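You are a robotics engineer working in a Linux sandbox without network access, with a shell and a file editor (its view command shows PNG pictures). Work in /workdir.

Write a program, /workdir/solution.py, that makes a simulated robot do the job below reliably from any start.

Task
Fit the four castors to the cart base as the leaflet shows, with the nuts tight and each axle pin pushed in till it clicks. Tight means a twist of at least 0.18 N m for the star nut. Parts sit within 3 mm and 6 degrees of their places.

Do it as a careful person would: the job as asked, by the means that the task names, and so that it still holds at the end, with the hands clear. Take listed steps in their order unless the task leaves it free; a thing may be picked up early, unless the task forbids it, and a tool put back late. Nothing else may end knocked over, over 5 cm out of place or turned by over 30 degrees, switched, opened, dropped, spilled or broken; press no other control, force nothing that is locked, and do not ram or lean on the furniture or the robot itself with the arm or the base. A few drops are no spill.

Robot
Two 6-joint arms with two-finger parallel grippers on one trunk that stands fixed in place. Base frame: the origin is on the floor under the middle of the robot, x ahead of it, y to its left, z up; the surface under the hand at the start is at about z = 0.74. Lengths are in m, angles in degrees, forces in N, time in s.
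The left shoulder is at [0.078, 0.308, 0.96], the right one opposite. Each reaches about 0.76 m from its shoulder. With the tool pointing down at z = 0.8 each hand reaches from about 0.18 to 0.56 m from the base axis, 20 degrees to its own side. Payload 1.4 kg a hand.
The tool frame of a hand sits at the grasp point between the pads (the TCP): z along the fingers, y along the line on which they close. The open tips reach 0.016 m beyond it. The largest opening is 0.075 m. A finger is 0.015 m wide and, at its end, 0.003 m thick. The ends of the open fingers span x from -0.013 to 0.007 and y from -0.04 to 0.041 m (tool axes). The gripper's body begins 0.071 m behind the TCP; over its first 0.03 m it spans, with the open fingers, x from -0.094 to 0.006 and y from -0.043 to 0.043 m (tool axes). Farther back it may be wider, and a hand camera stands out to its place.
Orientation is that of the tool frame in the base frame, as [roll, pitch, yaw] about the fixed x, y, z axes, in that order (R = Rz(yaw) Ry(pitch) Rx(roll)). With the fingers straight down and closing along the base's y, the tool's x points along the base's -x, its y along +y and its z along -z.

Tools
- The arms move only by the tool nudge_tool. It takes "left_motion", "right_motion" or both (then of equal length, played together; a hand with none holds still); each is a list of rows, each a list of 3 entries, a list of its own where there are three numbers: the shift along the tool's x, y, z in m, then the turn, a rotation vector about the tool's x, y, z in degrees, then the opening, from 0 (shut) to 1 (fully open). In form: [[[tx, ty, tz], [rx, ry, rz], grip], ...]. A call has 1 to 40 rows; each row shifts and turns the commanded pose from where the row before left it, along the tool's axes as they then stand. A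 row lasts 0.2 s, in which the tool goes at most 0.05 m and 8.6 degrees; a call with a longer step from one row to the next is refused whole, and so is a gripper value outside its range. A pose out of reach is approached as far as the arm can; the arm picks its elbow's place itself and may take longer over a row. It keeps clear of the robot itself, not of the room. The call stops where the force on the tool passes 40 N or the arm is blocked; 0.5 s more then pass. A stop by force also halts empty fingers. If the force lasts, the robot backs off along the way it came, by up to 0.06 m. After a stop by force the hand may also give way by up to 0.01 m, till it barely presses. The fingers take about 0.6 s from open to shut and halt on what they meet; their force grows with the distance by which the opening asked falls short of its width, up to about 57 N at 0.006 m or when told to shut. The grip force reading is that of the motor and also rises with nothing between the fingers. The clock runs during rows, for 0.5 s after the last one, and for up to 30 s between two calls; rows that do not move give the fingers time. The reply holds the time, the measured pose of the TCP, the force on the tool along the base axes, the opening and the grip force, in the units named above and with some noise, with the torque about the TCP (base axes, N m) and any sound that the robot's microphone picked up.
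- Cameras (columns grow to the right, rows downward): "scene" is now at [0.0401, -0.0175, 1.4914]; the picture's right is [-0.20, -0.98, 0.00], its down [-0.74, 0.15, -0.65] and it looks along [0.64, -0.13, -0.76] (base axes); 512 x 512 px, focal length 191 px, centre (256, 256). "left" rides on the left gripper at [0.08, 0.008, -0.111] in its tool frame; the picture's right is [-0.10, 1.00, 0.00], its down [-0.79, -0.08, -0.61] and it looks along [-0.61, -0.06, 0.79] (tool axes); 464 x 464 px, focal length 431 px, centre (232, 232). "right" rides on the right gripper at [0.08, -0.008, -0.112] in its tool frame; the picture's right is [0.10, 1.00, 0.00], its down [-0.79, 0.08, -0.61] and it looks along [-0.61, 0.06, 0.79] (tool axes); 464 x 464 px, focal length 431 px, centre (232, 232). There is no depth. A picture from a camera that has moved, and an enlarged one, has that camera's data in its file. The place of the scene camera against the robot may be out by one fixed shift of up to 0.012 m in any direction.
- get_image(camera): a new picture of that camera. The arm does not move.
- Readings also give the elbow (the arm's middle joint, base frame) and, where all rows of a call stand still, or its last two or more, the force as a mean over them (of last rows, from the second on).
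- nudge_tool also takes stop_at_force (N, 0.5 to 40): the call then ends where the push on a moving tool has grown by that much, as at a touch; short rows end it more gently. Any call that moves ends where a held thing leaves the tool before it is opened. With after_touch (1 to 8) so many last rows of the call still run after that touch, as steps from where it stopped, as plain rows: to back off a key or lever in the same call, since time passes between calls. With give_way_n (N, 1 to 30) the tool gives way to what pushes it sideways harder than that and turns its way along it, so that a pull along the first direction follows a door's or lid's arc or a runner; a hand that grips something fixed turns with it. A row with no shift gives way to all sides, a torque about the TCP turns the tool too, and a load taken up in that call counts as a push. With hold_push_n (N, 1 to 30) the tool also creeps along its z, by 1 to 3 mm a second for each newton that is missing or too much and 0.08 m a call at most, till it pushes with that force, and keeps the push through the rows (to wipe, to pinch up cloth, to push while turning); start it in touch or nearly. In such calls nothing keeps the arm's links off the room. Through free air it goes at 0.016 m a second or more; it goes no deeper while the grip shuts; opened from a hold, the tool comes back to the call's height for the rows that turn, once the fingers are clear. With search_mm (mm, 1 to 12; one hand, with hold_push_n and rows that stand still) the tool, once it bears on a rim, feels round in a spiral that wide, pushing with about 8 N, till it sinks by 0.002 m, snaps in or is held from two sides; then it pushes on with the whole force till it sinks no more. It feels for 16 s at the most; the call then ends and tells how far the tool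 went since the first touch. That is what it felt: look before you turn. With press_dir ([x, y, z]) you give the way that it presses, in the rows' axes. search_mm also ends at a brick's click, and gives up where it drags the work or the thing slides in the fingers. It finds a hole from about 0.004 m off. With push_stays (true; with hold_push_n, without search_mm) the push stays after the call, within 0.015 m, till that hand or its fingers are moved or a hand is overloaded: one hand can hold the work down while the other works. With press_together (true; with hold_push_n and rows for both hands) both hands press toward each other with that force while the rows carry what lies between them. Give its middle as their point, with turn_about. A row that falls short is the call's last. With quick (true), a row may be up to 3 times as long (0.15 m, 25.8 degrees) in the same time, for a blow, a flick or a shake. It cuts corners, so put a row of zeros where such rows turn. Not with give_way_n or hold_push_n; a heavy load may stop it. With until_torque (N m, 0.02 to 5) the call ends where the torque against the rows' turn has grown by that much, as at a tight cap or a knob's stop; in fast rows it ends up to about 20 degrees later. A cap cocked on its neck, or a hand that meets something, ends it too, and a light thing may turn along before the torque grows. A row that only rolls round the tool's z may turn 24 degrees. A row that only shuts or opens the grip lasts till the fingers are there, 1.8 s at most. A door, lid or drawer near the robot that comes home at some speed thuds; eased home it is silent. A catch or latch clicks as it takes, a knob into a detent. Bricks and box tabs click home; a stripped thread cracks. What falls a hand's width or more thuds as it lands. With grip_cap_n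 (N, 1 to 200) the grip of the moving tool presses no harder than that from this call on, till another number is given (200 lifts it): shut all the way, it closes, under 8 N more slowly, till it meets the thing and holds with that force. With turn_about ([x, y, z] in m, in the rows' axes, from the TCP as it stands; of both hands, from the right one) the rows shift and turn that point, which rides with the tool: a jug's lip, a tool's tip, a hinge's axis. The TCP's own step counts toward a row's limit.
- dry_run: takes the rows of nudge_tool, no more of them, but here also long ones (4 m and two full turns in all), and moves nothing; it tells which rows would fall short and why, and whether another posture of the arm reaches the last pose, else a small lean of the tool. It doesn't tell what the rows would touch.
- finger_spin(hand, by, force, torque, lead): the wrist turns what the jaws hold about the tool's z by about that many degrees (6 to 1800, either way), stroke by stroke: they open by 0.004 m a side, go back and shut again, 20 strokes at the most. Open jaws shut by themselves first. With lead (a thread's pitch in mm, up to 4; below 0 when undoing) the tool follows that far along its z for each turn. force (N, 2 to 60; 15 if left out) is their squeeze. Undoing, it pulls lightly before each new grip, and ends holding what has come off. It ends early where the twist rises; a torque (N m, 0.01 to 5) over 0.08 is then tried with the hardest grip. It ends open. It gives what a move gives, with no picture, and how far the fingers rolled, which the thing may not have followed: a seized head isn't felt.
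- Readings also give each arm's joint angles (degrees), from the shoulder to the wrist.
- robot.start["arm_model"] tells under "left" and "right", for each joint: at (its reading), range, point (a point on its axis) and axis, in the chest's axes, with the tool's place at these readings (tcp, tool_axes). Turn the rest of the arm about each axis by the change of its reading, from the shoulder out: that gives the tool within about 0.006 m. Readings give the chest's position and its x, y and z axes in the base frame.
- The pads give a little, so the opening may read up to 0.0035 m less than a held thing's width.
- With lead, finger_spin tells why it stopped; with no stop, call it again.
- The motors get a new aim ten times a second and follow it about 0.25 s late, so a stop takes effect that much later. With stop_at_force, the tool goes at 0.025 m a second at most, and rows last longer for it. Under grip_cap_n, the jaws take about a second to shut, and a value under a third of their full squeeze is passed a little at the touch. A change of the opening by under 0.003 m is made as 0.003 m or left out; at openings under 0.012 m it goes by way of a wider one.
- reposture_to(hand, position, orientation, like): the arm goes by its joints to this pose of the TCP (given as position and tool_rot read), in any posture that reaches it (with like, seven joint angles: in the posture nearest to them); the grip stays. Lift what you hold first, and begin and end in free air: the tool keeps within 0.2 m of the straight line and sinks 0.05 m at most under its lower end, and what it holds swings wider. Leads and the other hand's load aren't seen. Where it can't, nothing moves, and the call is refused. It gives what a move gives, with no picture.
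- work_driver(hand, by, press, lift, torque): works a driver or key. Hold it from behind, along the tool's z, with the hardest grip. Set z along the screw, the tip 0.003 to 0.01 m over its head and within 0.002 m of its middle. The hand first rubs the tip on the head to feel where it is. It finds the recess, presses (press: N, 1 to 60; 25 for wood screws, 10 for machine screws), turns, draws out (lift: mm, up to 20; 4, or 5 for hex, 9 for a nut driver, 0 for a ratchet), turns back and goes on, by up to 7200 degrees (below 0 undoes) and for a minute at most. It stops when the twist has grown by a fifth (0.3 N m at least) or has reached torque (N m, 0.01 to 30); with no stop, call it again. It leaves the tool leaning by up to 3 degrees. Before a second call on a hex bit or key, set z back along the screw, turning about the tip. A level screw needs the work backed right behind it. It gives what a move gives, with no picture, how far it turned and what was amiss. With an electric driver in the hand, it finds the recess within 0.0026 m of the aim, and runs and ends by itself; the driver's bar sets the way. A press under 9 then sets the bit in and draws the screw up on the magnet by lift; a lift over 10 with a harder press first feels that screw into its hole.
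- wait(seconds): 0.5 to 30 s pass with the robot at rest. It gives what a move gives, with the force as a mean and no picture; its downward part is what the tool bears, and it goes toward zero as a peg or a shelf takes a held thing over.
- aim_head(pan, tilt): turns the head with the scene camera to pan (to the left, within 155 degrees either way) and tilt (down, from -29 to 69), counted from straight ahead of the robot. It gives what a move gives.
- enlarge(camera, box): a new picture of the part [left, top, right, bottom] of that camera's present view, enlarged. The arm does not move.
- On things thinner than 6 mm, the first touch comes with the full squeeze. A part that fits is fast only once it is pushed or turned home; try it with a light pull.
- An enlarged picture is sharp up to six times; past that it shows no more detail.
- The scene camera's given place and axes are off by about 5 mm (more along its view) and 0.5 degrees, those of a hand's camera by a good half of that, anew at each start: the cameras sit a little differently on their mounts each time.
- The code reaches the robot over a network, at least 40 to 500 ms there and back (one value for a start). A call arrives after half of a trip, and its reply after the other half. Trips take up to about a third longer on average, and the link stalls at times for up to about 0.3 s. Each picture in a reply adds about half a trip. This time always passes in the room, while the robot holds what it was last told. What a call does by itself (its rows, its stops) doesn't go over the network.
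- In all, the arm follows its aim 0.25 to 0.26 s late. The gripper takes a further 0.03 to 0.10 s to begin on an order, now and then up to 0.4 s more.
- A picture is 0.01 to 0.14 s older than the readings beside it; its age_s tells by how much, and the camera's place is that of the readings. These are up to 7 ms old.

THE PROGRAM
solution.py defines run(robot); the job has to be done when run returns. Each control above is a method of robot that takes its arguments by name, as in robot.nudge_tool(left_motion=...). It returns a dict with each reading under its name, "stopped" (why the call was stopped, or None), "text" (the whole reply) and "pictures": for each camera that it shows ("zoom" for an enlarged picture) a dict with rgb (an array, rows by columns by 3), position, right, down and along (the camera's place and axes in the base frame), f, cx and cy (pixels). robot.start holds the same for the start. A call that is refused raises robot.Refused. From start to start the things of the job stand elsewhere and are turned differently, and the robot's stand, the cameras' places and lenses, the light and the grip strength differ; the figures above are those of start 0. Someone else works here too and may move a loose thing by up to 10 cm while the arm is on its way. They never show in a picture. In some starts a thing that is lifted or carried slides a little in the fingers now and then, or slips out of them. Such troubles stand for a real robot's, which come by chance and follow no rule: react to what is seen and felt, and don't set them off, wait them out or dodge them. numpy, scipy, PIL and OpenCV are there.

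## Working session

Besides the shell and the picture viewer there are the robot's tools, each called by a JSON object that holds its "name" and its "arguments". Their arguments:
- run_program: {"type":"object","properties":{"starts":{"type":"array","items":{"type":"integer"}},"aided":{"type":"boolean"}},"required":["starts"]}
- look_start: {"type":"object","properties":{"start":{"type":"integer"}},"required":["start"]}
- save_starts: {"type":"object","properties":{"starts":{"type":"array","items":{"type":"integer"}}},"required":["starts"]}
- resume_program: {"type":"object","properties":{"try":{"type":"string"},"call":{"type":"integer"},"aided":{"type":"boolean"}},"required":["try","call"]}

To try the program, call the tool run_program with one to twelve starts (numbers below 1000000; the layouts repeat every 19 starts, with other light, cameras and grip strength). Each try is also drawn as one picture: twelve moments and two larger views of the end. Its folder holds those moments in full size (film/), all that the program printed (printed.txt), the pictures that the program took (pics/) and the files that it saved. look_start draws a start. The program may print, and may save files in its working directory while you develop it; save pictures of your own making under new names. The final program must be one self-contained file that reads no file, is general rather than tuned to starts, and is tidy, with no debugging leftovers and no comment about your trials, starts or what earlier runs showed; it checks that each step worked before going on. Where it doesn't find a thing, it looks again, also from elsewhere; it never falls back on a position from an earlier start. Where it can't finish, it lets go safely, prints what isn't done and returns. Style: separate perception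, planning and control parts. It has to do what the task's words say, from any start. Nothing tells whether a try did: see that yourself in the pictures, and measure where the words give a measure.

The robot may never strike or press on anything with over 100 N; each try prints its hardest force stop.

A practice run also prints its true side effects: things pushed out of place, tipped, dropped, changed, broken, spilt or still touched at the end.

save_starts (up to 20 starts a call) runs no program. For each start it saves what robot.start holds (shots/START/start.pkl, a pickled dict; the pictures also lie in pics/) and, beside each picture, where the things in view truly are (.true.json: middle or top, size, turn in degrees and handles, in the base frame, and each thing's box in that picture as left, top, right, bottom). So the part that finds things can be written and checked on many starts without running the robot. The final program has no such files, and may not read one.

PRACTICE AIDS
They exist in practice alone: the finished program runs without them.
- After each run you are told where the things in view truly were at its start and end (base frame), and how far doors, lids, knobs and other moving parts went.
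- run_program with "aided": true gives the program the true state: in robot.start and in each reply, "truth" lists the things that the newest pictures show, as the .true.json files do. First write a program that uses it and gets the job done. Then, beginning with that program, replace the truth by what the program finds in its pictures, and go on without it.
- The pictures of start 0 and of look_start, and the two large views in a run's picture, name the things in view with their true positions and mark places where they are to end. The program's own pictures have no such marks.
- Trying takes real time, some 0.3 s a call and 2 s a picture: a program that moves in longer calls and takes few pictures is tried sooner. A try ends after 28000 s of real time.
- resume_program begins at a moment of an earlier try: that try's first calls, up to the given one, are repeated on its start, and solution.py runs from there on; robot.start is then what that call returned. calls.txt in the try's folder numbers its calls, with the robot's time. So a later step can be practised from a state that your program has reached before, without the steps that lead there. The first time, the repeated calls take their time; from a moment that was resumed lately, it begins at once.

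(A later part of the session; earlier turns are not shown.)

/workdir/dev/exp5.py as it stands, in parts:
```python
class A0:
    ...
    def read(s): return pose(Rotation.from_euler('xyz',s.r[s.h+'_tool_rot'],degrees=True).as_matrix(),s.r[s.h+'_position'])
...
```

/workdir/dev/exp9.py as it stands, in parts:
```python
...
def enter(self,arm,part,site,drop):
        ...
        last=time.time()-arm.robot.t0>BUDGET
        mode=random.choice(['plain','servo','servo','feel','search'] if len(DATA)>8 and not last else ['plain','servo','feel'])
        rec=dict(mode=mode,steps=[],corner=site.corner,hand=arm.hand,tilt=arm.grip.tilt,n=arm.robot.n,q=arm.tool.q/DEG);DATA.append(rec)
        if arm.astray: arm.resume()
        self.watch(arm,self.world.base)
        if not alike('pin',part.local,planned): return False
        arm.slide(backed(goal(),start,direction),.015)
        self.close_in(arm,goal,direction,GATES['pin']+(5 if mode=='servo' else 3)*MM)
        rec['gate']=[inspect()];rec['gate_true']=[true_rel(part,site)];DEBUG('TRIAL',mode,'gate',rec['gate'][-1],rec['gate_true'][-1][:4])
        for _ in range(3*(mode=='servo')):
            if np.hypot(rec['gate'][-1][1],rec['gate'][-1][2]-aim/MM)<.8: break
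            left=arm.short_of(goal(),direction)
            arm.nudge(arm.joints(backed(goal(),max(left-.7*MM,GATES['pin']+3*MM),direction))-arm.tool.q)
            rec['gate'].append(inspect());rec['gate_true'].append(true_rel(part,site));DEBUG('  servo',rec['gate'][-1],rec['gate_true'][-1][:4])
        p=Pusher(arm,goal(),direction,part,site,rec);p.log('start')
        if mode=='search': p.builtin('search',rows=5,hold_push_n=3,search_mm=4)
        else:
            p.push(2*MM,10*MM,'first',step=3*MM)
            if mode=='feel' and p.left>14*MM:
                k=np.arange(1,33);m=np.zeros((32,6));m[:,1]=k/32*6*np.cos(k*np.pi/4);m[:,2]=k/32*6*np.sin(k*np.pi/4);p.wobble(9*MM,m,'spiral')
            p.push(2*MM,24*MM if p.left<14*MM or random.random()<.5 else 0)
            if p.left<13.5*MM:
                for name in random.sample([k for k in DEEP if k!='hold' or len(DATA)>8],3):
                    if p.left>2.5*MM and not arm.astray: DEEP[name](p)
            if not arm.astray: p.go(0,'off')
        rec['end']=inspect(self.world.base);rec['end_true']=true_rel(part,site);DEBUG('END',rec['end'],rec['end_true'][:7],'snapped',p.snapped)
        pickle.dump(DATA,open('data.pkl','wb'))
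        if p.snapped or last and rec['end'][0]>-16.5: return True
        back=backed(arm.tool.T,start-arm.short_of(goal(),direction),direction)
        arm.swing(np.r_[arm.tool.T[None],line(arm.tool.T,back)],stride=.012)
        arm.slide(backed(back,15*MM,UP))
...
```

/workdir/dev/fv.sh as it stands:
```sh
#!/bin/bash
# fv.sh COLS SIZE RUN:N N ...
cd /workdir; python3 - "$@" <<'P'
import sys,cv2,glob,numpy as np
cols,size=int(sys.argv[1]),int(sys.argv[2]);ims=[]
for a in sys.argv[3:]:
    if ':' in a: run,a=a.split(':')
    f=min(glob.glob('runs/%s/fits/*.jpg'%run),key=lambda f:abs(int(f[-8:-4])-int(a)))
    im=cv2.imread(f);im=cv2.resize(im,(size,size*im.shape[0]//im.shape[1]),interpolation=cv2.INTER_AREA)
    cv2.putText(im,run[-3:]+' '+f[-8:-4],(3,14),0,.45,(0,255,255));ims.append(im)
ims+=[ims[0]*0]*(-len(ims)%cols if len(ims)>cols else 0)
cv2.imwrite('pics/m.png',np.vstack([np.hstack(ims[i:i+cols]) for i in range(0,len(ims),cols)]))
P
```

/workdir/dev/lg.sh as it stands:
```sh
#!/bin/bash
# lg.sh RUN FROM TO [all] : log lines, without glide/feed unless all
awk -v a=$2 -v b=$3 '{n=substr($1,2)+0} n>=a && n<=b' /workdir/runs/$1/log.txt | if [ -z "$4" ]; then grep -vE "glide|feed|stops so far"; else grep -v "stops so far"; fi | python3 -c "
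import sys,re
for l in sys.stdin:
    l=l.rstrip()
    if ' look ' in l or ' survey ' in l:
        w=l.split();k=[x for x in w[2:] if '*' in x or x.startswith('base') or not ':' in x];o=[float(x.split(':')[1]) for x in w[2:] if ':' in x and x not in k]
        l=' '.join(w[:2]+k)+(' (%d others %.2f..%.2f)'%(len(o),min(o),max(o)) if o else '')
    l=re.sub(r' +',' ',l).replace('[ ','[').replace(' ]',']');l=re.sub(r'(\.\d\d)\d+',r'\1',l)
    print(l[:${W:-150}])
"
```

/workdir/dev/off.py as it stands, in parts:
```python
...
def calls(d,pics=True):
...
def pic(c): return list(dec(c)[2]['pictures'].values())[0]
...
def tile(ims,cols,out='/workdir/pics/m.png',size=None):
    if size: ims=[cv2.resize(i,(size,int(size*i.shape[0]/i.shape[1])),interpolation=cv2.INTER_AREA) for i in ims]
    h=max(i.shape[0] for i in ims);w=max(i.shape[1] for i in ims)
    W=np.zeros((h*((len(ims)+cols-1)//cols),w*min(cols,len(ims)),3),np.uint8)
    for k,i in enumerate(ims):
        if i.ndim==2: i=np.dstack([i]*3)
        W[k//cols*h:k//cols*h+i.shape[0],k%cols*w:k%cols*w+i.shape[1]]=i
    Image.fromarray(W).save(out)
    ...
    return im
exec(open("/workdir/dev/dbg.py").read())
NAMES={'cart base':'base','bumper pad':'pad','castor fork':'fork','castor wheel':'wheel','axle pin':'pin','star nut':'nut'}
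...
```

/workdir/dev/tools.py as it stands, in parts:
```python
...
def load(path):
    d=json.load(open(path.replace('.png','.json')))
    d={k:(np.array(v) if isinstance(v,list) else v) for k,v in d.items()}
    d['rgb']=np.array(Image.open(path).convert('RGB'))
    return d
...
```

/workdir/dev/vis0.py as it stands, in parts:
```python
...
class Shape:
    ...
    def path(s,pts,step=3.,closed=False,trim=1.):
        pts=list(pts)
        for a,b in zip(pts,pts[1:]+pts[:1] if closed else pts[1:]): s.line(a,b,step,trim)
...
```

```bash
cd /workdir && cat > dev/an9.py <<'E'
import pickle,glob,sys,numpy as np
from collections import defaultdict
np.set_printoptions(precision=1,suppress=True,linewidth=200)
R=sys.argv[1];D=[]
for f in sorted(glob.glob('/workdir/runs/%s_*/data.pkl'%R)):
    for r in pickle.load(open(f,'rb')): r['start']=f.split('start')[1][:3];D.append(r)
D=[r for r in D if 'end' in r]
def cap(r,tags): 
    s=[x for x in r['steps'] if x[0] in tags];return bool(s) and s[-1][1]<13
if __name__=='__main__':
  print(len(D))
  for m in ('plain','servo','feel','search'):
    d=[r for r in D if r['mode']==m];print(m,len(d),'first',sum(cap(r,('first','search')) for r in d),'in the end',sum(r['end'][0]>-23.5 for r in d),'ends',np.sort([round(-r['end'][0]-10) for r in d]))
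  G=defaultdict(list)
  for r in D:
    S=r['steps']
    for i,s in enumerate(S):
        if s[0] not in('start','first','push','spiral','search','off') and (i+1==len(S) or S[i+1][0]!=s[0]):
            j=i
            while S[j][0]==s[0]: j-=1
            G[s[0]].append((S[j][1],S[j][1]-s[1],s[3][0]-S[j][3][0],S[j][0] in('push','first'),s[1]))
  for k,g in G.items():
    g=np.array(g);f=g[:,3]>0;print('%-8s n %3d before %.1f gain read %.1f true %.1f | as first: n %d gain %.1f true %.1f q10 %.1f; after<2.5: %.2f'%(k,len(g),g[:,0].mean(),g[:,1].mean(),np.nanmean(g[:,2]),f.sum(),g[f,1].mean(),np.nanmean(g[f,2]),np.quantile(g[f,1],.1),(g[f,4]<2.5).mean()))
  for st in sorted({r['start'] for r in D}):
    d=[r for r in D if r['start']==st];print(st,d[0]['corner'],d[0]['hand'],d[0]['tilt'],' '.join(r['mode'][:2]+'%.0f'%(-r['end'][0]-10) for r in d))
E
python3 dev/an9.py 024
```

```text
289
plain 76 first 30 in the end 38 ends [-2  0  0  0  0  0  0  0  0  0  1  1  1  1  1  1  1  2  2  3  3  3  3  3  3  3  4  4  4  4  5  5  5  6  7  7  7  7 16 16 16 17 17 17 17 17 17 17 17 17 17 17 18 18 18 18 18 18 18 18 18 18 18 18 18 18
 18 18 18 18 19 19 19 19 19 20]
servo 111 first 31 in the end 42 ends [-12  -1  -1  -1  -1   0   0   0   0   0   0   0   1   1   1   2   2   2   2   2   2   2   2   3   3   3   3   3   3   3   3   4   4   4   5   5   5   5   7   7   7  10  14  14  15  15  16  16  16
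  16  16  17  17  17  17  17  17  17  17  17  17  17  17  17  17  17  17  17  17  17  17  17  17  17  17  17  17  17  17  18  18  18  18  18  18  18  18  18  18  18  18  18  18  18  18  18  18  18
  19  19  19  19  19  19  19  19  19  19  19  19  19]
feel 76 first 29 in the end 52 ends [-1 -1  0  0  0  0  1  1  1  1  1  2  2  2  2  2  2  2  2  2  3  3  3  3  3  3  3  3  4  4  4  4  4  4  5  5  5  5  5  6  6  6  6  6  7  7  7  7  7  7  7  7 14 15 15 16 16 16 17 17 17 17 18 18 18 18
 18 19 19 19 19 19 19 19 19 19]
search 26 first 25 in the end 24 ends [-3  1  1  1  1  1  2  2  2  6  6  7  7  7  8  8  8  8  8  8  8  9  9  9 17 18]
y        n  11 before 6.5 gain read 3.4 true 2.7 | as first: n 5 gain 4.4 true 5.2 q10 0.1; after<2.5: 0.00
straight n  16 before 4.3 gain read 1.1 true 0.4 | as first: n 6 gain 0.9 true 0.7 q10 0.3; after<2.5: 0.33
rolls    n  16 before 4.8 gain read 0.7 true 1.4 | as first: n 7 gain 1.7 true 2.3 q10 0.1; after<2.5: 0.14
yaw      n  15 before 4.3 gain read 1.6 true 1.5 | as first: n 7 gain 1.3 true 0.9 q10 0.5; after<2.5: 0.29
cone     n  14 before 4.9 gain read 3.3 true 3.6 | as first: n 8 gain 4.0 true 4.5 q10 1.0; after<2.5: 0.50
hard     n  17 before 4.8 gain read 4.2 true 3.1 | as first: n 12 gain 4.8 true 3.8 q10 1.9; after<2.5: 0.92
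pitch    n  14 before 5.0 gain read 3.5 true 4.1 | as first: n 7 gain 4.2 true 4.9 q10 0.3; after<2.5: 0.43
z        n  12 before 4.4 gain read 1.4 true 1.5 | as first: n 6 gain 1.8 true 2.2 q10 0.0; after<2.5: 0.33
roll     n  11 before 4.4 gain read 3.1 true 3.4 | as first: n 10 gain 3.2 true 3.6 q10 0.5; after<2.5: 0.50
hold     n   8 before 6.7 gain read 1.9 true 1.6 | as first: n 6 gain 2.3 true 2.2 q10 0.2; after<2.5: 0.33
110 (-1, -1) right 10 se7 pl7 fe7 se17 pl17 se7 pl7 pl7 se7 fe7 se8 se17 se17 se17 se18 se18 se17 se6 se9 fe6 se17 se17 se17 se17 fe15 se17 se8 se18 se17 fe14 pl18 se17 fe6
111 (1, -1) right 20 se2 se2 pl3 se2 se-1 se5 fe4 pl5 fe5 se5 se5 se14 se-1 pl5 se4 se10 fe5 se5 se15 fe-1
112 (-1, 1) right 20 se-1 pl-2 fe4 fe3 pl2 pl3 fe3 se2 pl19 se18 pl17 se17 se19 pl18 se4 fe15 se2 se-3 pl1 se18 pl18 se19 pl18 pl19 se19 pl18 fe19 fe19 se18 pl18
113 (-1, 1) right 20 pl4 pl0 fe0 se0 pl2 se2 pl1 fe1 pl0 fe17 se-1 fe2 pl3 fe2 pl4 fe0 fe2 se0 se1 se2 se8 se8 se1 se19 fe19 fe2
114 (1, -1) right 20 fe0 pl7 se18 fe7 se19 pl18 fe7 fe5 se19 se8 se2 se17 fe7 se16 pl17 se17 fe18 se18 pl17 se19 se18 fe16 fe16 se16 pl16 se17
115 (-1, -1) right -15 fe1 se0 pl17 se0 pl0 se19 pl19 se0 pl20 se-0 fe18 pl0 se7 se8 fe19 pl0 se18 pl16 fe6 se16 pl1
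116 (-1, 1) right 20 se17 pl1 se17 pl0 se3 fe4 se3 pl17 pl18 se18 se16 se18 pl-0 se3 se17 pl3 se4 pl4 se1 pl3 se7 se1 se1 pl-0 pl3 se3 se16 se18 se18 se19 fe19 se18 fe19
117 (-1, 1) right 20 se0 se2 fe3 fe-1 fe3 fe3 pl1 pl1 se3 fe1 se3 se6 se18 fe2 se1 fe3 se17 se3 se2 fe4 pl1
118 (1, 1) right 20 fe18 pl18 fe0 pl-0 fe6 pl3 fe2 pl6 fe7 se2 se7 se18 se14 fe6 se-12 pl18 pl18 pl18 fe7 pl16 fe1
120 (-1, -1) right 10 fe5 fe17 se17 se17 pl18 fe7 pl5 se17 pl18 pl18 se19 fe17 pl17 fe18 se8 se18 pl17 se17 se9 se1 se15 fe1 fe16 fe18 se17 se17 fe17 se17 pl17
121 (-1, 1) right 20 pl18 se18 se19 fe4 fe2 se3 pl19 fe2 se19 pl17 se17 pl4 pl19 fe19 se19 pl18 se18 pl17 se9 fe2 fe5 fe3 fe19 se1 fe4 fe19 pl18 se17 fe3
```

```bash
cd /workdir && cat > /tmp/c.py <<'E'
import sys;sys.argv=['','024'];sys.path.insert(0,'/workdir/dev')
from an9 import *
for st in sorted({r['start'] for r in D}):
    d=[r for r in D if r['start']==st]
    ref=np.nanmedian([r['end_true'][:3]-r['end']*(1,0,0) for r in d if r['end'][0]>-20],0)
    endb=np.median([r['end'] for r in d if r['end'][0]>-20],0)
    print(st,d[0]['corner'],'true ref',ref,'belief at captured end',endb[1:])
    for hit in (True,False):
        e=[r for r in d if r['mode']!='search' and cap(r,('first',))==hit]
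        print('   hit' if hit else '   miss',' '.join('(%.0f %.0f|%.0f %.0f|%.0f %.0f)'%(*r['gate'][-1][1:],*(r['gate_true'][-1][1:3]-ref[1:]),*([s for s in r['steps'] if s[0]=='first'][0][3][1:3]-ref[1:])) for r in e[:9]).replace('-0','0'))
E
python3 /tmp/c.py; grep -h -B1 "    search" runs/024_*/log.txt | cut -c1-330 | head -60
```

```text
110 (-1, -1) true ref [-7.5 24.6 14.1] belief at captured end [0.  2.3]
   hit (0 0|0 -1|0 -1) (0 0|0 -1|-1 -1) (-1 -1|-1 -2|-1 -1) (-2 0|-2 -1|-1 -2) (-1 -1|-1 -2|-1 0) (-1 -1|0 -2|0 -2)
   miss (-1 -1|-1 -2|0 -2) (0 -1|0 -2|-1 -2) (0 0|-1 -2|-1 -2) (0 -1|0 -3|-1 -3) (0 -1|0 -3|0 -3) (0 -1|0 -3|1 -3) (0 0|0 -2|-1 -2) (0 -1|0 -3|-2 -2) (0 0|1 -2|0 -2)
111 (1, -1) true ref [-8.4 25.2 14.2] belief at captured end [0.3 2.4]
   hit (0 0|0 -2|-1 -3) (0 0|0 -2|1 -2) (1 -1|0 -2|-1 -2) (0 0|0 -2|1 -3) (1 -1|1 -3|1 -2) (-1 0|-1 -3|-1 -3) (0 -2|0 -4|1 -2) (0 -1|0 -3|1 -3) (0 0|0 -3|-1 -2)
   miss (1 -1|1 -3|0 -3) (0 0|-1 -3|0 -3) (-1 -1|-1 -3|0 -5) (0 0|0 -2|-1 -3) (-1 0|-1 -3|0 -4) (0 0|0 -3|-1 -2) (1 0|0 -3|0 -4) (0 0|-1 -3|-1 -4)
112 (-1, 1) true ref [-7.5 25.1 12.9] belief at captured end [ 0.  -0.2]
   hit (1 0|1 0|1 0) (1 -1|0 -1|0 -1) (1 1|1 1|-1 1) (1 0|1 1|1 1) (1 -1|1 0|-1 0) (-1 -1|-1 0|0 1) (0 0|0 0|0 0) (0 -1|1 0|0 1) (0 0|1 1|2 -1)
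   miss (1 0|1 0|0 -1) (0 -1|0 -2|0 -3) (1 -1|1 -2|0 -1) (0 -1|0 -1|0 -2) (0 -1|1 -1|4 -4) (-1 1|-1 1|2 -1) (0 -1|0 0|0 0) (0 -1|0 -1|1 0) (0 -1|1 -2|0 -1)
113 (-1, 1) true ref [-8.3 24.4 13.1] belief at captured end [-0.  -0.4]
   hit (0 0|-1 -1|-1 -1) (1 0|0 0|-1 0) (-1 -1|-2 0|-1 0) (0 -1|0 -1|-1 -1) (-1 -1|0 0|-1 1) (0 0|1 0|-1 0) (1 0|0 0|-1 0) (0 0|0 1|-2 -1) (1 0|1 1|-1 1)
   miss (0 -1|-1 -1|-1 -1) (0 0|-1 2|-1 1) (0 0|-1 -1|-1 -2) (1 -1|1 -2|0 -4) (1 -1|1 -2|0 -1)
114 (1, -1) true ref [-7.  24.9 14.1] belief at captured end [-0.4  1.9]
   hit (1 -1|1 -2|1 -2) (2 0|3 -1|0 -2) (-1 -1|0 -2|0 -2)
   miss (0 -1|0 -3|1 -2) (2 -1|2 -3|1 -2) (1 0|2 -2|0 -2) (2 0|2 -2|0 -3) (1 0|2 -2|0 -2) (2 0|2 -2|2 -2) (0 0|0 -3|0 -3) (0 0|0 -3|0 -2) (2 0|2 -3|1 -3)
115 (-1, -1) true ref [-8.1 24.9 13.1] belief at captured end [-0.2  0.9]
   hit (1 -1|0 0|0 1) (0 0|0 0|-2 0) (0 -1|0 -1|0 -1) (0 -1|-1 -2|-1 -2) (2 -1|1 -2|0 -1) (0 -1|-1 -1|-2 0) (0 -1|0 0|0 0)
   miss (-1 -1|-2 -1|-1 -2) (1 -1|0 -1|1 -1) (1 0|0 0|1 -1) (0 0|-1 -1|-1 -2) (1 0|1 -1|-1 -1) (1 -1|0 -2|0 -2) (0 -1|-1 -2|-1 -2) (0 0|0 -2|0 -2) (2 2|0 0|-1 -1)
116 (-1, 1) true ref [-6.1 25.  12.9] belief at captured end [-0.1  0.8]
   hit (0 0|1 -1|0 -2) (1 0|2 0|0 -1) (0 1|1 0|0 -1) (0 0|0 0|0 0) (0 0|1 -1|1 -1) (0 -1|1 -1|0 -1)
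   miss (0 0|1 -1|0 -1) (1 1|2 0|1 -1) (0 0|1 -1|0 -1) (0 0|1 -1|2 -1) (0 0|1 -1|1 -1) (0 0|1 -1|0 -1) (0 -1|1 -2|0 -2) (-1 0|0 -1|1 -1) (0 0|1 -1|2 -2)
117 (-1, 1) true ref [-6.5 25.5 12.9] belief at captured end [-0.1  0.2]
   hit (1 0|2 0|1 0) (1 0|2 0|2 0) (0 -1|2 -1|1 0) (-2 -1|-2 0|0 0) (0 -1|1 -1|1 1) (-1 0|-1 0|1 0) (0 0|0 0|0 -1) (1 0|1 0|0 1) (-1 -1|-1 -1|0 0)
   miss (-1 -2|1 -1|0 1) (0 -1|1 -1|0 -2) (1 0|2 1|0 1)
118 (1, 1) true ref [-6.4 26.6 12. ] belief at captured end [ 0.9 -1. ]
   hit (0 -1|-1 0|-1 1) (0 0|0 1|0 1) (0 0|0 1|0 2) (0 0|-1 2|0 1) (0 0|0 1|0 0) (0 0|0 1|-1 0) (0 -1|-1 1|-1 1)
   miss (0 0|-1 0|0 -1) (-1 -1|-2 -1|-2 -1) (0 0|-1 3|-1 3) (0 -1|-1 2|-1 2) (0 -1|-1 3|0 2) (-1 -1|-2 2|-1 2) (0 0|0 0|0 -2) (0 0|0 0|-1 -1) (1 0|1 0|0 -1)
120 (-1, -1) true ref [-7.2 25.5 13.1] belief at captured end [-0.2  0.6]
   hit (1 -1|1 -1|0 0) (0 0|0 0|0 -1)
   miss (1 -1|0 -2|0 -1) (0 0|-1 -1|0 -2) (-1 -1|-1 -2|-1 -1) (0 -1|-1 -2|-1 -1) (1 0|0 -1|0 0) (0 0|0 -1|1 -1) (0 -1|0 -2|0 -2) (0 -1|0 -2|-1 -1) (-1 -1|-1 -2|0 -1)
121 (-1, 1) true ref [-6.8 24.3 13. ] belief at captured end [-0.2  0.5]
   hit (-1 -1|-1 -2|1 0) (0 -1|0 -2|0 -1) (-1 1|-1 0|0 -1) (-1 0|-2 0|-1 -1) (-1 0|-2 -1|-2 -1)
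   miss (-1 -1|0 -2|0 -1) (-1 -1|0 -3|-1 -3) (0 0|1 -1|0 -2) (-1 0|0 -1|0 -1) (0 -1|0 -2|-1 -2) (0 0|0 -1|-1 -1) (0 0|0 -2|0 -2) (-1 -1|-1 -2|0 -1) (0 -1|0 -2|0 -2)
[639] HEARD stopped in row 5 (right hand): it sank and bears again, or is held from two sides; the commanded pose is now the measured one ['the right tool went since the first touch: [-0.0078, -0.0003, 0.0008]', 'stopped in row 5 (right hand): it sank and bears again, or is held from two sides; the commanded pose is now the meas
[639]     search left 7.8 [-0.65  3.94 -0.22  4.2  -0.47] true [-25.34  24.58  15.14  82.    -0.34  24.96  12.09]
--
[811] HEARD stopped in row 5 (right hand): it sank and bears again, or is held from two sides; the commanded pose is now the measured one ['the right tool went since the first touch: [-0.0099, -0.0002, 0.0006]', 'stopped in row 5 (right hand): it sank and bears again, or is held from two sides; the commanded pose is now the meas
[811]     search left -2.6 [-0.49  3.95  0.78  5.73 -1.3 ] true [-23.42  24.52  15.15  82.     0.59  23.97  12.09]
--
[827] HEARD stopped in row 5 (right hand): it sank and bears again, or is held from two sides; the commanded pose is now the measured one ['the right tool went since the first touch: [-0.0092, -0.0024, 0.001]', 'stopped in row 5 (right hand): it sank and bears again, or is held from two sides; the commanded pose is now the measu
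[827]     search left 7.8 [ 1.05  3.67 -1.54  4.78 -0.6 ] true [-26.16  24.74  15.15  83.    -1.15  24.93  12.09]
--
[1014] HEARD stopped in row 5 (right hand): it sank and bears again, or is held from two sides; the commanded pose is now the measured one ['the right tool went since the first touch: [-0.0092, -0.0012, 0.0021]', 'stopped in row 5 (right hand): it sank and bears again, or is held from two sides; the commanded pose is now the mea
[1014]     search left 7.4 [-0.18  4.62  0.11  5.36 -0.44] true [-26.23  24.65  15.16  81.    -1.22  24.92  12.09]
--
[604] HEARD None ['the left tool went since the first touch: [0.0026, 0.0021, 0.0004]']
[604]     search left 13.9 [ 3.77 -2.19  0.17  7.09 -2.8 ] true [-33.98  27.05   4.88  76.    -0.    25.01  11.97]
--
[827] HEARD stopped in row 5 (left hand): it sank and bears again, or is held from two sides; the commanded pose is now the measured one ['the left tool went since the first touch: [0.0153, -0.0006, 0.0002]', 'stopped in row 5 (left hand): it sank and bears again, or is held from two sides; the commanded pose is now the measured
[827]     search left -3.7 [ 0.01  0.76 -0.26  1.28 -0.76] true [-18.16  25.94  12.91  88.     0.85  25.02  11.97]
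--
[971] HEARD stopped in row 5 (right hand): it sank and bears again, or is held from two sides; the commanded pose is now the measured one ['the right tool went since the first touch: [0.0074, 0.0, 0.0007]', 'stopped in row 5 (right hand): it sank and bears again, or is held from two sides; the commanded pose is now the measured 
[971]     search left -0.2 [-0.64  2.73 -0.22  4.52  1.91] true [-18.6   24.29  14.04  87.     0.42  24.95  12.1 ]
--
[987] HEARD stopped in row 5 (right hand): it sank and bears again, or is held from two sides; the commanded pose is now the measured one ['the right tool went since the first touch: [0.0062, -0.0001, 0.0015]', 'stopped in row 5 (right hand): it sank and bears again, or is held from two sides; the commanded pose is now the measu
[987]     search left 0.5 [ 0.21  1.36 -1.02  4.25  1.19] true [-20.6   24.32  13.04  89.    -0.59  24.97  12.1 ]
--
[1003] HEARD stopped in row 5 (right hand): it sank and bears again, or is held from two sides; the commanded pose is now the measured one ['the right tool went since the first touch: [0.0092, 0.0, -0.0019]', 'stopped in row 5 (right hand): it sank and bears again, or is held from two sides; the commanded pose is now the measure
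[1003]     search left 7.6 [-0.15 -0.68 -0.3   2.89  1.04] true [-26.62  24.41  12.02  92.    -1.6   24.98  12.09]
--
[1019] HEARD stopped in row 5 (right hand): it sank and bears again, or is held from two sides; the commanded pose is now the measured one ['the right tool went since the first touch: [0.0095, 0.0009, -0.0027]', 'stopped in row 5 (right hand): it sank and bears again, or is held from two sides; the commanded pose is now the meas
[1019]     search left 6.7 [-0.09 -1.48 -0.38  2.78  1.19] true [-26.62  24.42  12.02  94.    -0.6   24.97  12.09]
--
[626] HEARD stopped in row 5 (right hand): it sank and bears again, or is held from two sides; the commanded pose is now the measured one ['the right tool went since the first touch: [-0.0088, 0.0015, 0.0011]', 'stopped in row 5 (right hand): it sank and bears again, or is held from two sides; the commanded pose is now the measu
[626]     search left 7.2 [ 0.7   4.28 -0.8   4.68 -0.61] true [-24.83  26.08  15.15  79.     0.16  24.96  12.09]
--
[723] HEARD stopped in row 5 (right hand): it sank and bears again, or is held from two sides; the commanded pose is now the measured one ['the right tool went since the first touch: [-0.0115, 0.0006, 0.006]', 'stopped in row 5 (right hand): it sank and bears again, or is held from two sides; the commanded pose is now the measur
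[723]     search left 5.5 [ 0.01  5.88 -1.1   7.05  0.47] true [-25.92  24.03  15.08  80.    -0.92  24.95  12.11]
--
[739] HEARD stopped in row 5 (right hand): it sank and bears again, or is held from two sides; the commanded pose is now the measured one ['the right tool went since the first touch: [-0.0101, -0.0008, 0.0049]', 'stopped in row 5 (right hand): it sank and bears again, or is held from two sides; the commanded pose is now the meas
[739]     search left 6.3 [ 1.23  5.15 -1.14  5.88 -0.43] true [-25.96  24.99  14.09  82.    -0.96  24.95  12.11]
--
[659] HEARD None ['the right tool went since the first touch: [0.002, 0.0008, -0.0019]']
[659]     search left 10.4 [ 4.49  0.98 -2.31  6.47  2.79] true [-34.03  27.     7.88  80.    -0.03  26.03  11.93]
--
[802] HEARD stopped in row 5 (right hand): it sank and bears again, or is held from two sides; the commanded pose is now the measured one ['the right tool went since the first touch: [0.0105, -0.0009, 0.0013]', 'stopped in row 5 (right hand): it sank and bears again, or is held from two sides; the commanded pose is now the measu
[802]     search left 5.9 [ 0.49  3.32 -0.51  1.91  0.88] true [-23.1   24.96  13.9   86.     0.9   24.03  11.94]
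--
[818] HEARD stopped in row 5 (right hand): it sank and bears again, or is held from two sides; the commanded pose is now the measured one ['the right tool went since the first touch: [0.007, -0.0006, 0.0012]', 'stopped in row 5 (right hand): it sank and bears again, or is held from two sides; the commanded pose is now the measur
[818]     search left -0.7 [ 0.69  3.2  -0.69  2.17  1.3 ] true [-17.12  24.97  13.91  87.     0.89  25.03  11.94]
--
[834] HEARD stopped in row 5 (right hand): it sank and bears again, or is held from two sides; the commanded pose is now the measured one ['the right tool went since the first touch: [0.0052, -0.0003, 0.0004]', 'stopped in row 5 (right hand): it sank and bears again, or is held from two sides; the commanded pose is now the measu
[834]     search left -1.0 [ 0.91  2.24 -0.38  2.59  1.45] true [-17.12  24.96  12.91  90.     1.88  25.04  11.94]
--
[644] HEARD stopped in row 5 (right hand): it sank and bears again, or is held from two sides; the commanded pose is now the measured one ['the right tool went since the first touch: [0.0088, 0.0035, 0.0021]', 'stopped in row 5 (right hand): it sank and bears again, or is held from two sides; the commanded pose is now the measur
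[644]     search left -1.0 [ 4.05  3.57 -2.65  5.71  1.31] true [-21.47  25.54  13.84  86.     2.53  24.97  11.96]
--
[831] HEARD stopped in row 5 (right hand): it sank and bears again, or is held from two sides; the commanded pose is now the measured one ['the right tool went since the first touch: [0.0065, 0.0002, 0.0021]', 'stopped in row 5 (right hand): it sank and bears again, or is held from two sides; the commanded pose is now the measur
[831]     search left 1.4 [-0.01  2.29 -1.56  4.35  1.  ] true [-19.13  25.99  13.85  88.     1.88  25.03  11.96]
--
[621] HEARD stopped in row 5 (right hand): it sank and bears again, or is held from two sides; the commanded pose is now the measured one ["right hand out of reach, approached as far as the arm can: row 5 (row 5: the arm can't take that pose from this posture; short by 0.0 m and 0.0 degrees)", 'the right tool went since the firs
[621]     search left -4.9 [4.46 1.8  1.31 4.87 3.46] true [-18.34  25.77  11.99  92.     1.67  24.99  13.06]
--
```

```bash
cd /workdir && cat > /tmp/c.py <<'E'
import sys;sys.argv=['','024'];sys.path.insert(0,'/workdir/dev')
from an9 import *
G=defaultdict(list)
for r in D:
    S=r['steps']
    for a,b in zip(S,S[1:]): G[b[0]].append(np.linalg.norm(b[3][7:9]-a[3][7:9]))
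for k,g in G.items(): g=np.array(g);print(k,len(g),'fork moved >1.5:',(g>1.5).sum(),np.sort(g)[-6:])
print()
for r in D:
    if r['mode']=='search':
        s=r['steps'][1];print(r['start'],r['corner'],r['n'],'gate',r['gate'][-1][1:],'left %.1f'%s[1],'rot',s[2][3:],'true',s[3][:4],'moved %.0f'%np.linalg.norm(s[3][7:9]-r['steps'][0][3][7:9]),'end',r['end'],r['end_true'][3])
E
python3 /tmp/c.py; W=150 dev/lg.sh 024_start110 622 642 a | grep -v glide | cut -c1-150; grep -h "^6[23][0-9] \|^64[0-2] " runs/024_start110/calls.txt | tr '\n' ';'
```

```text
first 1621 fork moved >1.5: 0 [1. 1. 1. 1. 1. 1.]
push 883 fork moved >1.5: 0 [1.  1.  1.  1.  1.  1.4]
y 11 fork moved >1.5: 0 [ 0.  0.  0.  1.  1. nan]
straight 16 fork moved >1.5: 1 [0. 1. 1. 1. 1. 3.]
rolls 16 fork moved >1.5: 0 [0. 0. 0. 0. 0. 1.]
off 254 fork moved >1.5: 0 [1. 1. 1. 1. 1. 1.]
yaw 15 fork moved >1.5: 0 [0. 0. 1. 1. 1. 1.]
cone 14 fork moved >1.5: 0 [0. 0. 0. 1. 1. 1.]
hard 46 fork moved >1.5: 0 [0. 0. 0. 0. 1. 1.]
pitch 14 fork moved >1.5: 0 [0. 0. 0. 0. 0. 0.]
z 12 fork moved >1.5: 0 [0. 0. 1. 1. 1. 1.]
roll 11 fork moved >1.5: 0 [0. 0. 0. 0. 0. 1.]
spiral 45 fork moved >1.5: 0 [0. 0. 0. 0. 1. 1.]
hold 8 fork moved >1.5: 0 [0. 0. 0. 0. 1. 1.]
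search 26 fork moved >1.5: 2 [1.  1.  1.  1.4 5.8 7. ]

110 (-1, -1) 626 gate [ 0.  -0.8] left 7.8 rot [-0.2  4.2 -0.5] true [-25.3  24.6  15.1  82. ] moved 0 end [-18.3  -0.4   3.3] 82.0
110 (-1, -1) 799 gate [-0.9  0.3] left -2.6 rot [ 0.8  5.7 -1.3] true [-23.4  24.5  15.1  82. ] moved 7 end [-16.   -0.2   3.5] 82.0
110 (-1, -1) 814 gate [-1.5 -0.5] left 7.8 rot [-1.5  4.8 -0.6] true [-26.2  24.7  15.2  83. ] moved 0 end [-18.7   0.3   3. ] 83.0
110 (-1, -1) 1002 gate [-1.9  0.5] left 7.4 rot [ 0.1  5.4 -0.4] true [-26.2  24.7  15.2  81. ] moved 0 end [-18.2  -0.3   4.1] 81.0
112 (-1, 1) 592 gate [ 0.7 -1.6] left 13.9 rot [ 0.2  7.1 -2.8] true [-34.   27.    4.9  76. ] moved 0 end [-28.3   1.9  -5.2] 76.0
112 (-1, 1) 815 gate [ 1.3 -1.2] left -3.7 rot [-0.3  1.3 -0.8] true [-18.2  25.9  12.9  88. ] moved 0 end [-6.8  0.1 -0.6] 88.0
113 (-1, 1) 958 gate [-0.6 -0.5] left -0.2 rot [-0.2  4.5  1.9] true [-18.6  24.3  14.   87. ] moved 0 end [-11.   -0.5   0.8] 87.0
113 (-1, 1) 974 gate [ 0.6 -0.4] left 0.5 rot [-1.   4.3  1.2] true [-20.6  24.3  13.   89. ] moved 1 end [-11.7  -0.2  -0.4] 89.0
113 (-1, 1) 990 gate [ 0.2 -0.6] left 7.6 rot [-0.3  2.9  1. ] true [-26.6  24.4  12.   92. ] moved 0 end [-18.1  -0.4  -2.5] 92.0
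113 (-1, 1) 1006 gate [-0.9 -0.6] left 6.7 rot [-0.4  2.8  1.2] true [-26.6  24.4  12.   94. ] moved 0 end [-17.7  -0.4  -3.3] 94.0
114 (1, -1) 614 gate [ 2.1 -0.9] left 7.2 rot [-0.8  4.7 -0.6] true [-24.8  26.1  15.1  79. ] moved 0 end [-18.1   0.2   4. ] 79.0
115 (-1, -1) 711 gate [ 0.3 -0. ] left 5.5 rot [-1.1  7.   0.5] true [-25.9  24.   15.1  80. ] moved 1 end [-17.1  -0.7   4.3] 80.0
115 (-1, -1) 726 gate [0.5 0.2] left 6.3 rot [-1.1  5.9 -0.4] true [-26.   25.   14.1  82. ] moved 0 end [-17.8   0.5   3.8] 82.0
116 (-1, 1) 647 gate [-0.7 -0.4] left 10.4 rot [-2.3  6.5  2.8] true [-34.   27.    7.9  80. ] moved 0 end [-27.4  -0.1  -2.7] 80.0
116 (-1, 1) 790 gate [-0.3  0.6] left 5.9 rot [-0.5  1.9  0.9] true [-23.1  25.   13.9  86. ] moved 0 end [-16.8  -0.5   2.5] 86.0
116 (-1, 1) 805 gate [-0.3 -0.3] left -0.7 rot [-0.7  2.2  1.3] true [-17.1  25.   13.9  87. ] moved 0 end [-10.9  -0.5   1.7] 87.0
116 (-1, 1) 821 gate [-0.3 -0.6] left -1.0 rot [-0.4  2.6  1.5] true [-17.1  25.   12.9  90. ] moved 0 end [-11.   -0.2   0.5] 90.0
117 (-1, 1) 632 gate [-0.9 -0.4] left -1.0 rot [-2.6  5.7  1.3] true [-21.5  25.5  13.8  86. ] moved 6 end [-16.   -1.    1.5] 86.0
117 (-1, 1) 819 gate [-1.6 -0.4] left 1.4 rot [-1.6  4.3  1. ] true [-19.1  26.   13.9  88. ] moved 0 end [-12.4  -0.4   0.5] 88.0
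118 (1, 1) 609 gate [-0.7 -1. ] left -4.9 rot [1.3 4.9 3.5] true [-18.3  25.8  12.   92. ] moved 0 end [-12.3   1.   -1.1] 92.0
118 (1, 1) 624 gate [-1.2 -1.4] left -1.5 rot [0.5 4.4 3.1] true [-23.3  26.8  11.   98. ] moved 1 end [-16.7   1.9  -2.9] 98.0
120 (-1, -1) 722 gate [-0.9 -0.3] left 6.6 rot [-2.1  6.3 -0.5] true [-25.5  25.4  17.1  74. ] moved 1 end [-18.1   0.7   5.9] 74.0
120 (-1, -1) 812 gate [-0.2 -0.4] left 8.0 rot [-0.3  6.3 -0.2] true [-26.6  24.3  13.1  88. ] moved 0 end [-18.6   0.2  -0.5] 88.0
120 (-1, -1) 827 gate [-0.5  0.1] left -2.1 rot [-0.8  6.5 -0.6] true [-17.6  25.5  13.1  89. ] moved 1 end [-10.5  -0.    0.4] 89.0
121 (-1, 1) 767 gate [-0.7 -0.2] left 7.9 rot [-1.   2.1  0.9] true [-25.1  24.9  13.   86. ] moved 0 end [-18.7  -0.3   1.6] 86.0
121 (-1, 1) 890 gate [-1.3 -0.6] left -0.3 rot [-0.8  4.   1.4] true [-18.2  24.1  13.   89. ] moved 0 end [-11.5  -0.5   0.8] 89.0
[622] push left 4.3 [-0.38 2.35 -0.21 1.45 -0.1] true [-24.33 24.61 14.13 84. -0.33 24.96 12.09]
[623] hold left 3.8 [-0.49 2.62 -0.17 1.84 -0.09] true [-23.33 24.62 14.13 84. -0.33 24.96 12.09]
[624] look base*:0.75 (8 others 0.32..0.80)
[624] END [-16.53 -0. 2.88] [-23.4 24.55 14.13 84. -0.41 24.95 12.09] snapped False
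[627] resumed [0.18 -0.09 0.13 0.2 0.23 0.1]
[628] look base*:0.77 (7 others 0.28..0.88)
[634] look pin*:0.61 base:0.74 (3 others 0.14..0.73)
[638] look pin*:0.61 base:0.78 (5 others 0.13..0.70)
[638] TRIAL search gate [-30.06 0.01 -0.77] [-37.34 24.41 11.16 86.]
[638] start left 20.1 [0.17 -0.31 0.27 -0.01 0.06] true [-37.34 24.41 11.16 86. -1.34 24.94 12.09]
[639] HEARD stopped in row 5 (right hand): it sank and bears again, or is held from two sides; the commanded pose is now the measured one ['the right 
[639] search left 7.8 [-0.65 3.94 -0.22 4.2 -0.47] true [-25.34 24.58 15.14 82. -0.34 24.96 12.09]
[640] look base*:0.74 (8 others 0.15..0.80)
[640] END [-18.26 -0.4 3.29] [-25.36 24.55 15.14 82. -0.37 24.95 12.09] snapped False
620 831.2 s nudge_tool;621 832.0 s nudge_tool;622 832.8 s nudge_tool;623 835.8 s nudge_tool;624 835.9 s get_image;625 838.1 s nudge_tool;626 839.6 s nudge_tool;627 840.4 s reposture_to;628 840.5 s get_image;629 842.7 s nudge_tool;630 843.5 s nudge_tool;631 844.3 s nudge_tool;632 845.1 s nudge_tool;633 845.9 s nudge_tool;634 846.0 s get_image;635 847.4 s nudge_tool;636 848.2 s nudge_tool;637 849.0 s nudge_tool;638 849.1 s get_image;639 855.9 s nudge_tool;640 856.0 s get_image;641 858.0 s nudge_tool;642 858.8 s nudge_tool;
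```

```bash
cd /workdir && cat > /tmp/c.py <<'E'
import sys;sys.argv=['','024'];sys.path.insert(0,'/workdir/dev')
from an9 import *
for st in sorted({r['start'] for r in D}):
    d=[r for r in D if r['start']==st]
    print(st,d[0]['corner'],d[0]['tilt'],'roll %.0f'%d[0]['q'][5],'tilt',' '.join('%.0f%s'%(r['gate_true'][-1][3]-90,'*' if r['mode']=='search' else '' if cap(r,('first',)) else 'm') for r in d))
    print('      x true-belief',np.array([r['gate_true'][-1][0]-r['gate'][-1][0] for r in d[:14]]), 'z',np.array([r['gate_true'][-1][2]-13-r['gate'][-1][2] for r in d[:14]]))
E
python3 /tmp/c.py; dev/fv.sh 4 300 024_start110:638 024_start113:958 024_start115:711 024_start118:609; ls runs/024_start113/fits | tr '\n' ' ' | tail -c 300
```

```text
110 (-1, -1) 10 roll 22 tilt 1 -2 -3 -4m -3m -4m -4 -3 -4 -4m -4* -4m -4m -4m -4m -4m -5m -4* -2* -3m -7m -7m -7m -7m -7m -7m -7* -4m -4m -5m -4m -4m -4m
      x true-belief [-8.  -7.6 -6.2 -6.9 -7.5 -7.1 -7.9 -7.2 -7.8 -7.1 -7.3 -7.  -8.3 -8.1] z [ 0.6  0.1  0.4 -0.  -0.1 -0.4  0.2  0.2 -0.  -0.9 -1.1 -0.6 -1.2 -0.4]
111 (1, -1) 20 roll 20 tilt 0 0 -1 -1 -3 -3 -3 -3 -3m -4m -3 -4m -4 -3m -3 -3m -4m -3 -3m -4m
      x true-belief [-8.2 -8.6 -8.9 -8.7 -8.  -8.6 -7.8 -9.3 -9.  -8.8 -8.2 -8.9 -9.1 -8.6] z [-0.7 -0.5 -0.3 -0.4 -1.2 -1.5 -1.1 -1.2 -1.2 -1.7 -1.4 -1.3 -2.  -1.1]
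112 (-1, 1) 20 roll 60 tilt -3m 2 -3 -1 2 -1 2 -1 -2m -3* -3m -1m 3m 2m 3m -2m -3 -3* -2 -2m -2m -2m -2m -2m -2m -2m -2m -1m -2m -1m
      x true-belief [-6.9 -6.8 -6.9 -6.5 -7.  -7.4 -7.9 -7.  -5.6 -5.7 -6.3 -7.5 -6.  -7. ] z [ 0.2 -0.2 -0.4 -0.1  0.8  0.4  0.7  0.2 -1.4 -1.5 -0.8 -0.1 -0.3  0.2]
113 (-1, 1) 20 roll 67 tilt -2 0 2 -1 2 -1 2 -1 2 -3m -4 1 -1 2 -1 2 -1 1 -2* 3* 5* 6* 7m -1m -2m -1m
      x true-belief [-8.2 -8.  -8.  -8.5 -8.9 -8.5 -8.  -8.5 -8.7 -8.6 -8.8 -9.  -9.3 -8.4] z [-0.6  0.5  0.8  0.3  1.   0.4  0.5  0.8  0.7 -0.2  0.3  0.9  0.5  1. ]
114 (1, -1) 20 roll 8 tilt 0 -3 -4m -5m -5m -4m -4m -4m -7m -6* 2 -5m -6m -7m -7m -8m -9m -9m -9m -9m -9m -9m -9m -9m -10m -10m
      x true-belief [-7.4 -7.9 -7.2 -7.  -7.7 -7.1 -7.6 -7.6 -7.3 -6.4 -7.6 -7.2 -6.7 -8. ] z [-0.3 -0.1 -1.3 -0.8 -0.9 -0.9 -0.4 -1.  -1.5 -0.9 -0.1 -1.4 -1.7 -1.9]
115 (-1, -1) -15 roll 13 tilt 2 -2 -2m -2m -1m -3m -2m -1 -3m -3 -2m -1 -2* -2* -2m 0 -6m -5m -4m 0m 0
      x true-belief [-7.5 -8.6 -8.5 -8.2 -7.8 -8.4 -8.3 -7.9 -8.3 -8.  -7.8 -8.1 -8.1 -7.8] z [ 0.6  0.2 -0.4 -0.3 -0.1 -0.9 -1.1 -0.3 -0.6 -1.4 -1.1 -1.1 -1.9 -1.2]
116 (-1, 1) 20 roll 67 tilt -2m -1m 0m 0m 2 -1m 2 0m 0m -1m -1m 0m -2m 1m -3* -2m -1m 2 0m 2 -2* 0* 3* 6m -1 2 -2m -3m -3m -2m -1m -1m -1m
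      x true-belief [-6.2 -5.7 -6.  -5.4 -6.3 -6.9 -6.3 -5.5 -5.4 -5.3 -6.2 -6.2 -5.8 -6.1] z [-1.  -0.8 -1.3 -1.  -0.7 -0.8  0.1 -1.5 -1.6 -0.8 -1.2 -1.  -1.5  0. ]
117 (-1, 1) 20 roll 62 tilt -1 0 -1 2 -1 2 -1 2 -1 2 0 -1* 4m 4 -1 1 -2m -1 2* 4m -1
      x true-belief [-7.4 -7.  -6.7 -6.2 -6.3 -6.2 -6.  -6.5 -5.5 -6.1 -6.8 -6.6 -5.7 -5.8] z [ 0.2  0.1 -0.3  0.7 -0.1  0.2 -0.  -0.  -0.3  0.4 -0.5  0.2  0.3  0.9]
118 (1, 1) 20 roll 48 tilt -2m -2m -1 -1 -1 3 0 -1 4 7* 5* 9m 8m 9m 8m -2m -2m -2m -2m -1m -1m
      x true-belief [-6.1 -6.4 -6.5 -7.3 -6.8 -5.9 -6.  -6.4 -6.8 -6.7 -6.4 -6.5 -7.3 -6.6] z [-1.  -1.  -0.3  0.4 -0.2  0.7  0.3 -0.   0.8  1.9  1.3  2.2  1.5  2.5]
120 (-1, -1) 10 roll 14 tilt 1 -6m -6m -6m -6m -5m -3 -8m -9m -9m -8m -9m -8m -8m -8* -8m -9m -8m -8* -4* -4m -4m -8m -7m -7m -6m -6m -6m -6m
      x true-belief [-7.5 -7.6 -6.7 -7.1 -6.9 -6.9 -7.3 -6.3 -7.1 -7.  -7.1 -7.8 -7.2 -6.8] z [-0.3 -1.2 -0.7 -1.  -0.9 -0.5  0.3 -1.  -1.3 -1.2 -1.2 -1.6 -1.5 -1.7]
121 (-1, 1) 20 roll 66 tilt -2m -3m -2m -2m -1 -1 -1m -1m -2m -1m -1m 0m -2m -2m -1m -2m -2m -2m -1* 1 -1m -1m -1m -1* 2 -3m -2m -2m -2
      x true-belief [-7.6 -7.2 -7.6 -7.4 -6.6 -6.4 -6.9 -5.8 -6.7 -6.7 -6.3 -6.9 -6.2 -6. ] z [-1.  -1.4 -0.9 -0.8 -0.6 -0.9 -1.3 -0.7 -1.5 -1.4 -1.  -1.2 -1.  -1.4]
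pg 0992.jpg 0998.jpg 1002.jpg 1004.jpg 1008.jpg 1014.jpg 1018.jpg 1020.jpg 1024.jpg 1030.jpg 1034.jpg 1051.jpg 1054.jpg 1057.jpg 1070.jpg 1074.jpg 1079.jpg 1085.jpg 1088.jpg 1094.jpg 1098.jpg 1109.jpg 1112.jpg 1118.jpg 1122.jpg 1133.jpg 1136.jpg 1142.jpg 1146.jpg 1162.jpg 1165.jpg 1167.jpg 1172.jpg 
```

```bash
cd /workdir && cat dev/fv.sh; grep -h "TRIAL" runs/024_start120/log.txt | head -12 | cut -c1-100;  grep -h "TRIAL" runs/024_start118/log.txt | head -14| cut -c1-100
```

```text
#!/bin/bash
# fv.sh COLS SIZE RUN:N N ...
cd /workdir; python3 - "$@" <<'P'
import sys,cv2,glob,numpy as np
cols,size=int(sys.argv[1]),int(sys.argv[2]);ims=[]
for a in sys.argv[3:]:
    if ':' in a: run,a=a.split(':')
    f=min(glob.glob('runs/%s/fits/*.jpg'%run),key=lambda f:abs(int(f[-8:-4])-int(a)))
    im=cv2.imread(f);im=cv2.resize(im,(size,size*im.shape[0]//im.shape[1]),interpolation=cv2.INTER_AREA)
    cv2.putText(im,run[-3:]+' '+f[-8:-4],(3,14),0,.45,(0,255,255));ims.append(im)
ims+=[ims[0]*0]*(-len(ims)%cols if len(ims)>cols else 0)
cv2.imwrite('pics/m.png',np.vstack([np.hstack(ims[i:i+cols]) for i in range(0,len(ims),cols)]))
P
[399] TRIAL feel gate [-29.83   1.11  -0.58] [-37.31  26.51  12.13  91.  ]
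[428] TRIAL feel gate [-29.65   1.03  -0.63] [-37.3   25.51  11.14  84.  ]
[452] TRIAL servo gate [-32.65  -0.14  -0.21] [-39.31  24.43  12.14  84.  ]
[476] TRIAL servo gate [-32.19  -0.67  -0.9 ] [-39.34  24.4   11.14  84.  ]
[496] TRIAL plain gate [-29.48  -0.01  -0.94] [-36.36  24.41  11.15  84.  ]
[515] TRIAL feel gate [-30.43   0.99  -0.39] [-37.37  25.39  12.15  85.  ]
[546] TRIAL plain gate [-30.11  -0.06  -0.17] [-37.39  25.36  13.16  87.  ]
[578] TRIAL servo gate [-31.15   0.04   0.13] [-37.42  25.31  12.16  82.  ]
[602] TRIAL plain gate [-30.33   0.42  -0.58] [-37.45  25.27  11.16  81.  ]
[622] TRIAL plain gate [-29.42   0.09  -0.67] [-36.46  25.28  11.16  81.  ]
[645] TRIAL servo gate [-31.29  -0.54  -0.61] [-38.42  24.27  11.16  82.  ]
[665] TRIAL feel gate [-29.67   0.16  -0.26] [-37.46  25.26  11.16  81.  ]
[363] TRIAL feel gate [-29.99   0.    -0.04] [-36.12  25.86  11.94  88.  ]
[388] TRIAL plain gate [-29.68  -1.02  -1.06] [-36.12  24.85  10.94  88.  ]
[412] TRIAL feel gate [-30.66  -0.32  -0.78] [-37.15  25.81  11.94  89.  ]
[442] TRIAL plain gate [-29.91   0.09  -0.47] [-37.18  26.77  12.94  89.  ]
[471] TRIAL feel gate [-31.41   0.05   0.16] [-38.2   26.75  12.94  89.  ]
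[501] TRIAL plain gate [-31.31  -0.39   0.27] [-37.22  25.71  13.93  93.  ]
[532] TRIAL feel gate [-30.24  -0.19  -0.4 ] [-36.27  26.67  12.94  90.  ]
[561] TRIAL plain gate [-29.84   0.11  -0.03] [-36.28  26.65  12.93  89.  ]
[591] TRIAL feel gate [-30.51  -0.18  -0.84] [-37.32  25.58  12.93  94.  ]
[620] TRIAL search gate [-29.66  -0.65  -0.97] [-36.33  24.55  13.93  97.  ]
[636] TRIAL search gate [-29.91  -1.25  -1.36] [-36.27  24.64  12.94  95.  ]
[652] TRIAL servo gate [-31.9   -0.25  -0.28] [-38.41  25.43  14.95  99.  ]
[672] TRIAL servo gate [-31.16  -0.37  -0.55] [-38.43  25.38  13.95  98.  ]
[696] TRIAL feel gate [-30.9   -0.4   -0.52] [-37.48  25.33  14.96  99.  ]
```

```bash
cd /workdir && cat > /tmp/d.py <<'E'
exec(open('/workdir/dev/off.py').read())
ims=[]
for run,ns in (('024_start120',(399,602)),('024_start118',(363,652))):
    c=calls(run,False)
    for n in ns:
        p=pic(c[n]);f=cv2.imread('/workdir/runs/%s/fits/%04d.jpg'%(run,n))[...,::-1]
        ims.append(cv2.resize(f[90:420,190:520],(400,400)))
tile(ims,4,size=330)
E
python3 /tmp/d.py
```

```text
(no output)
```

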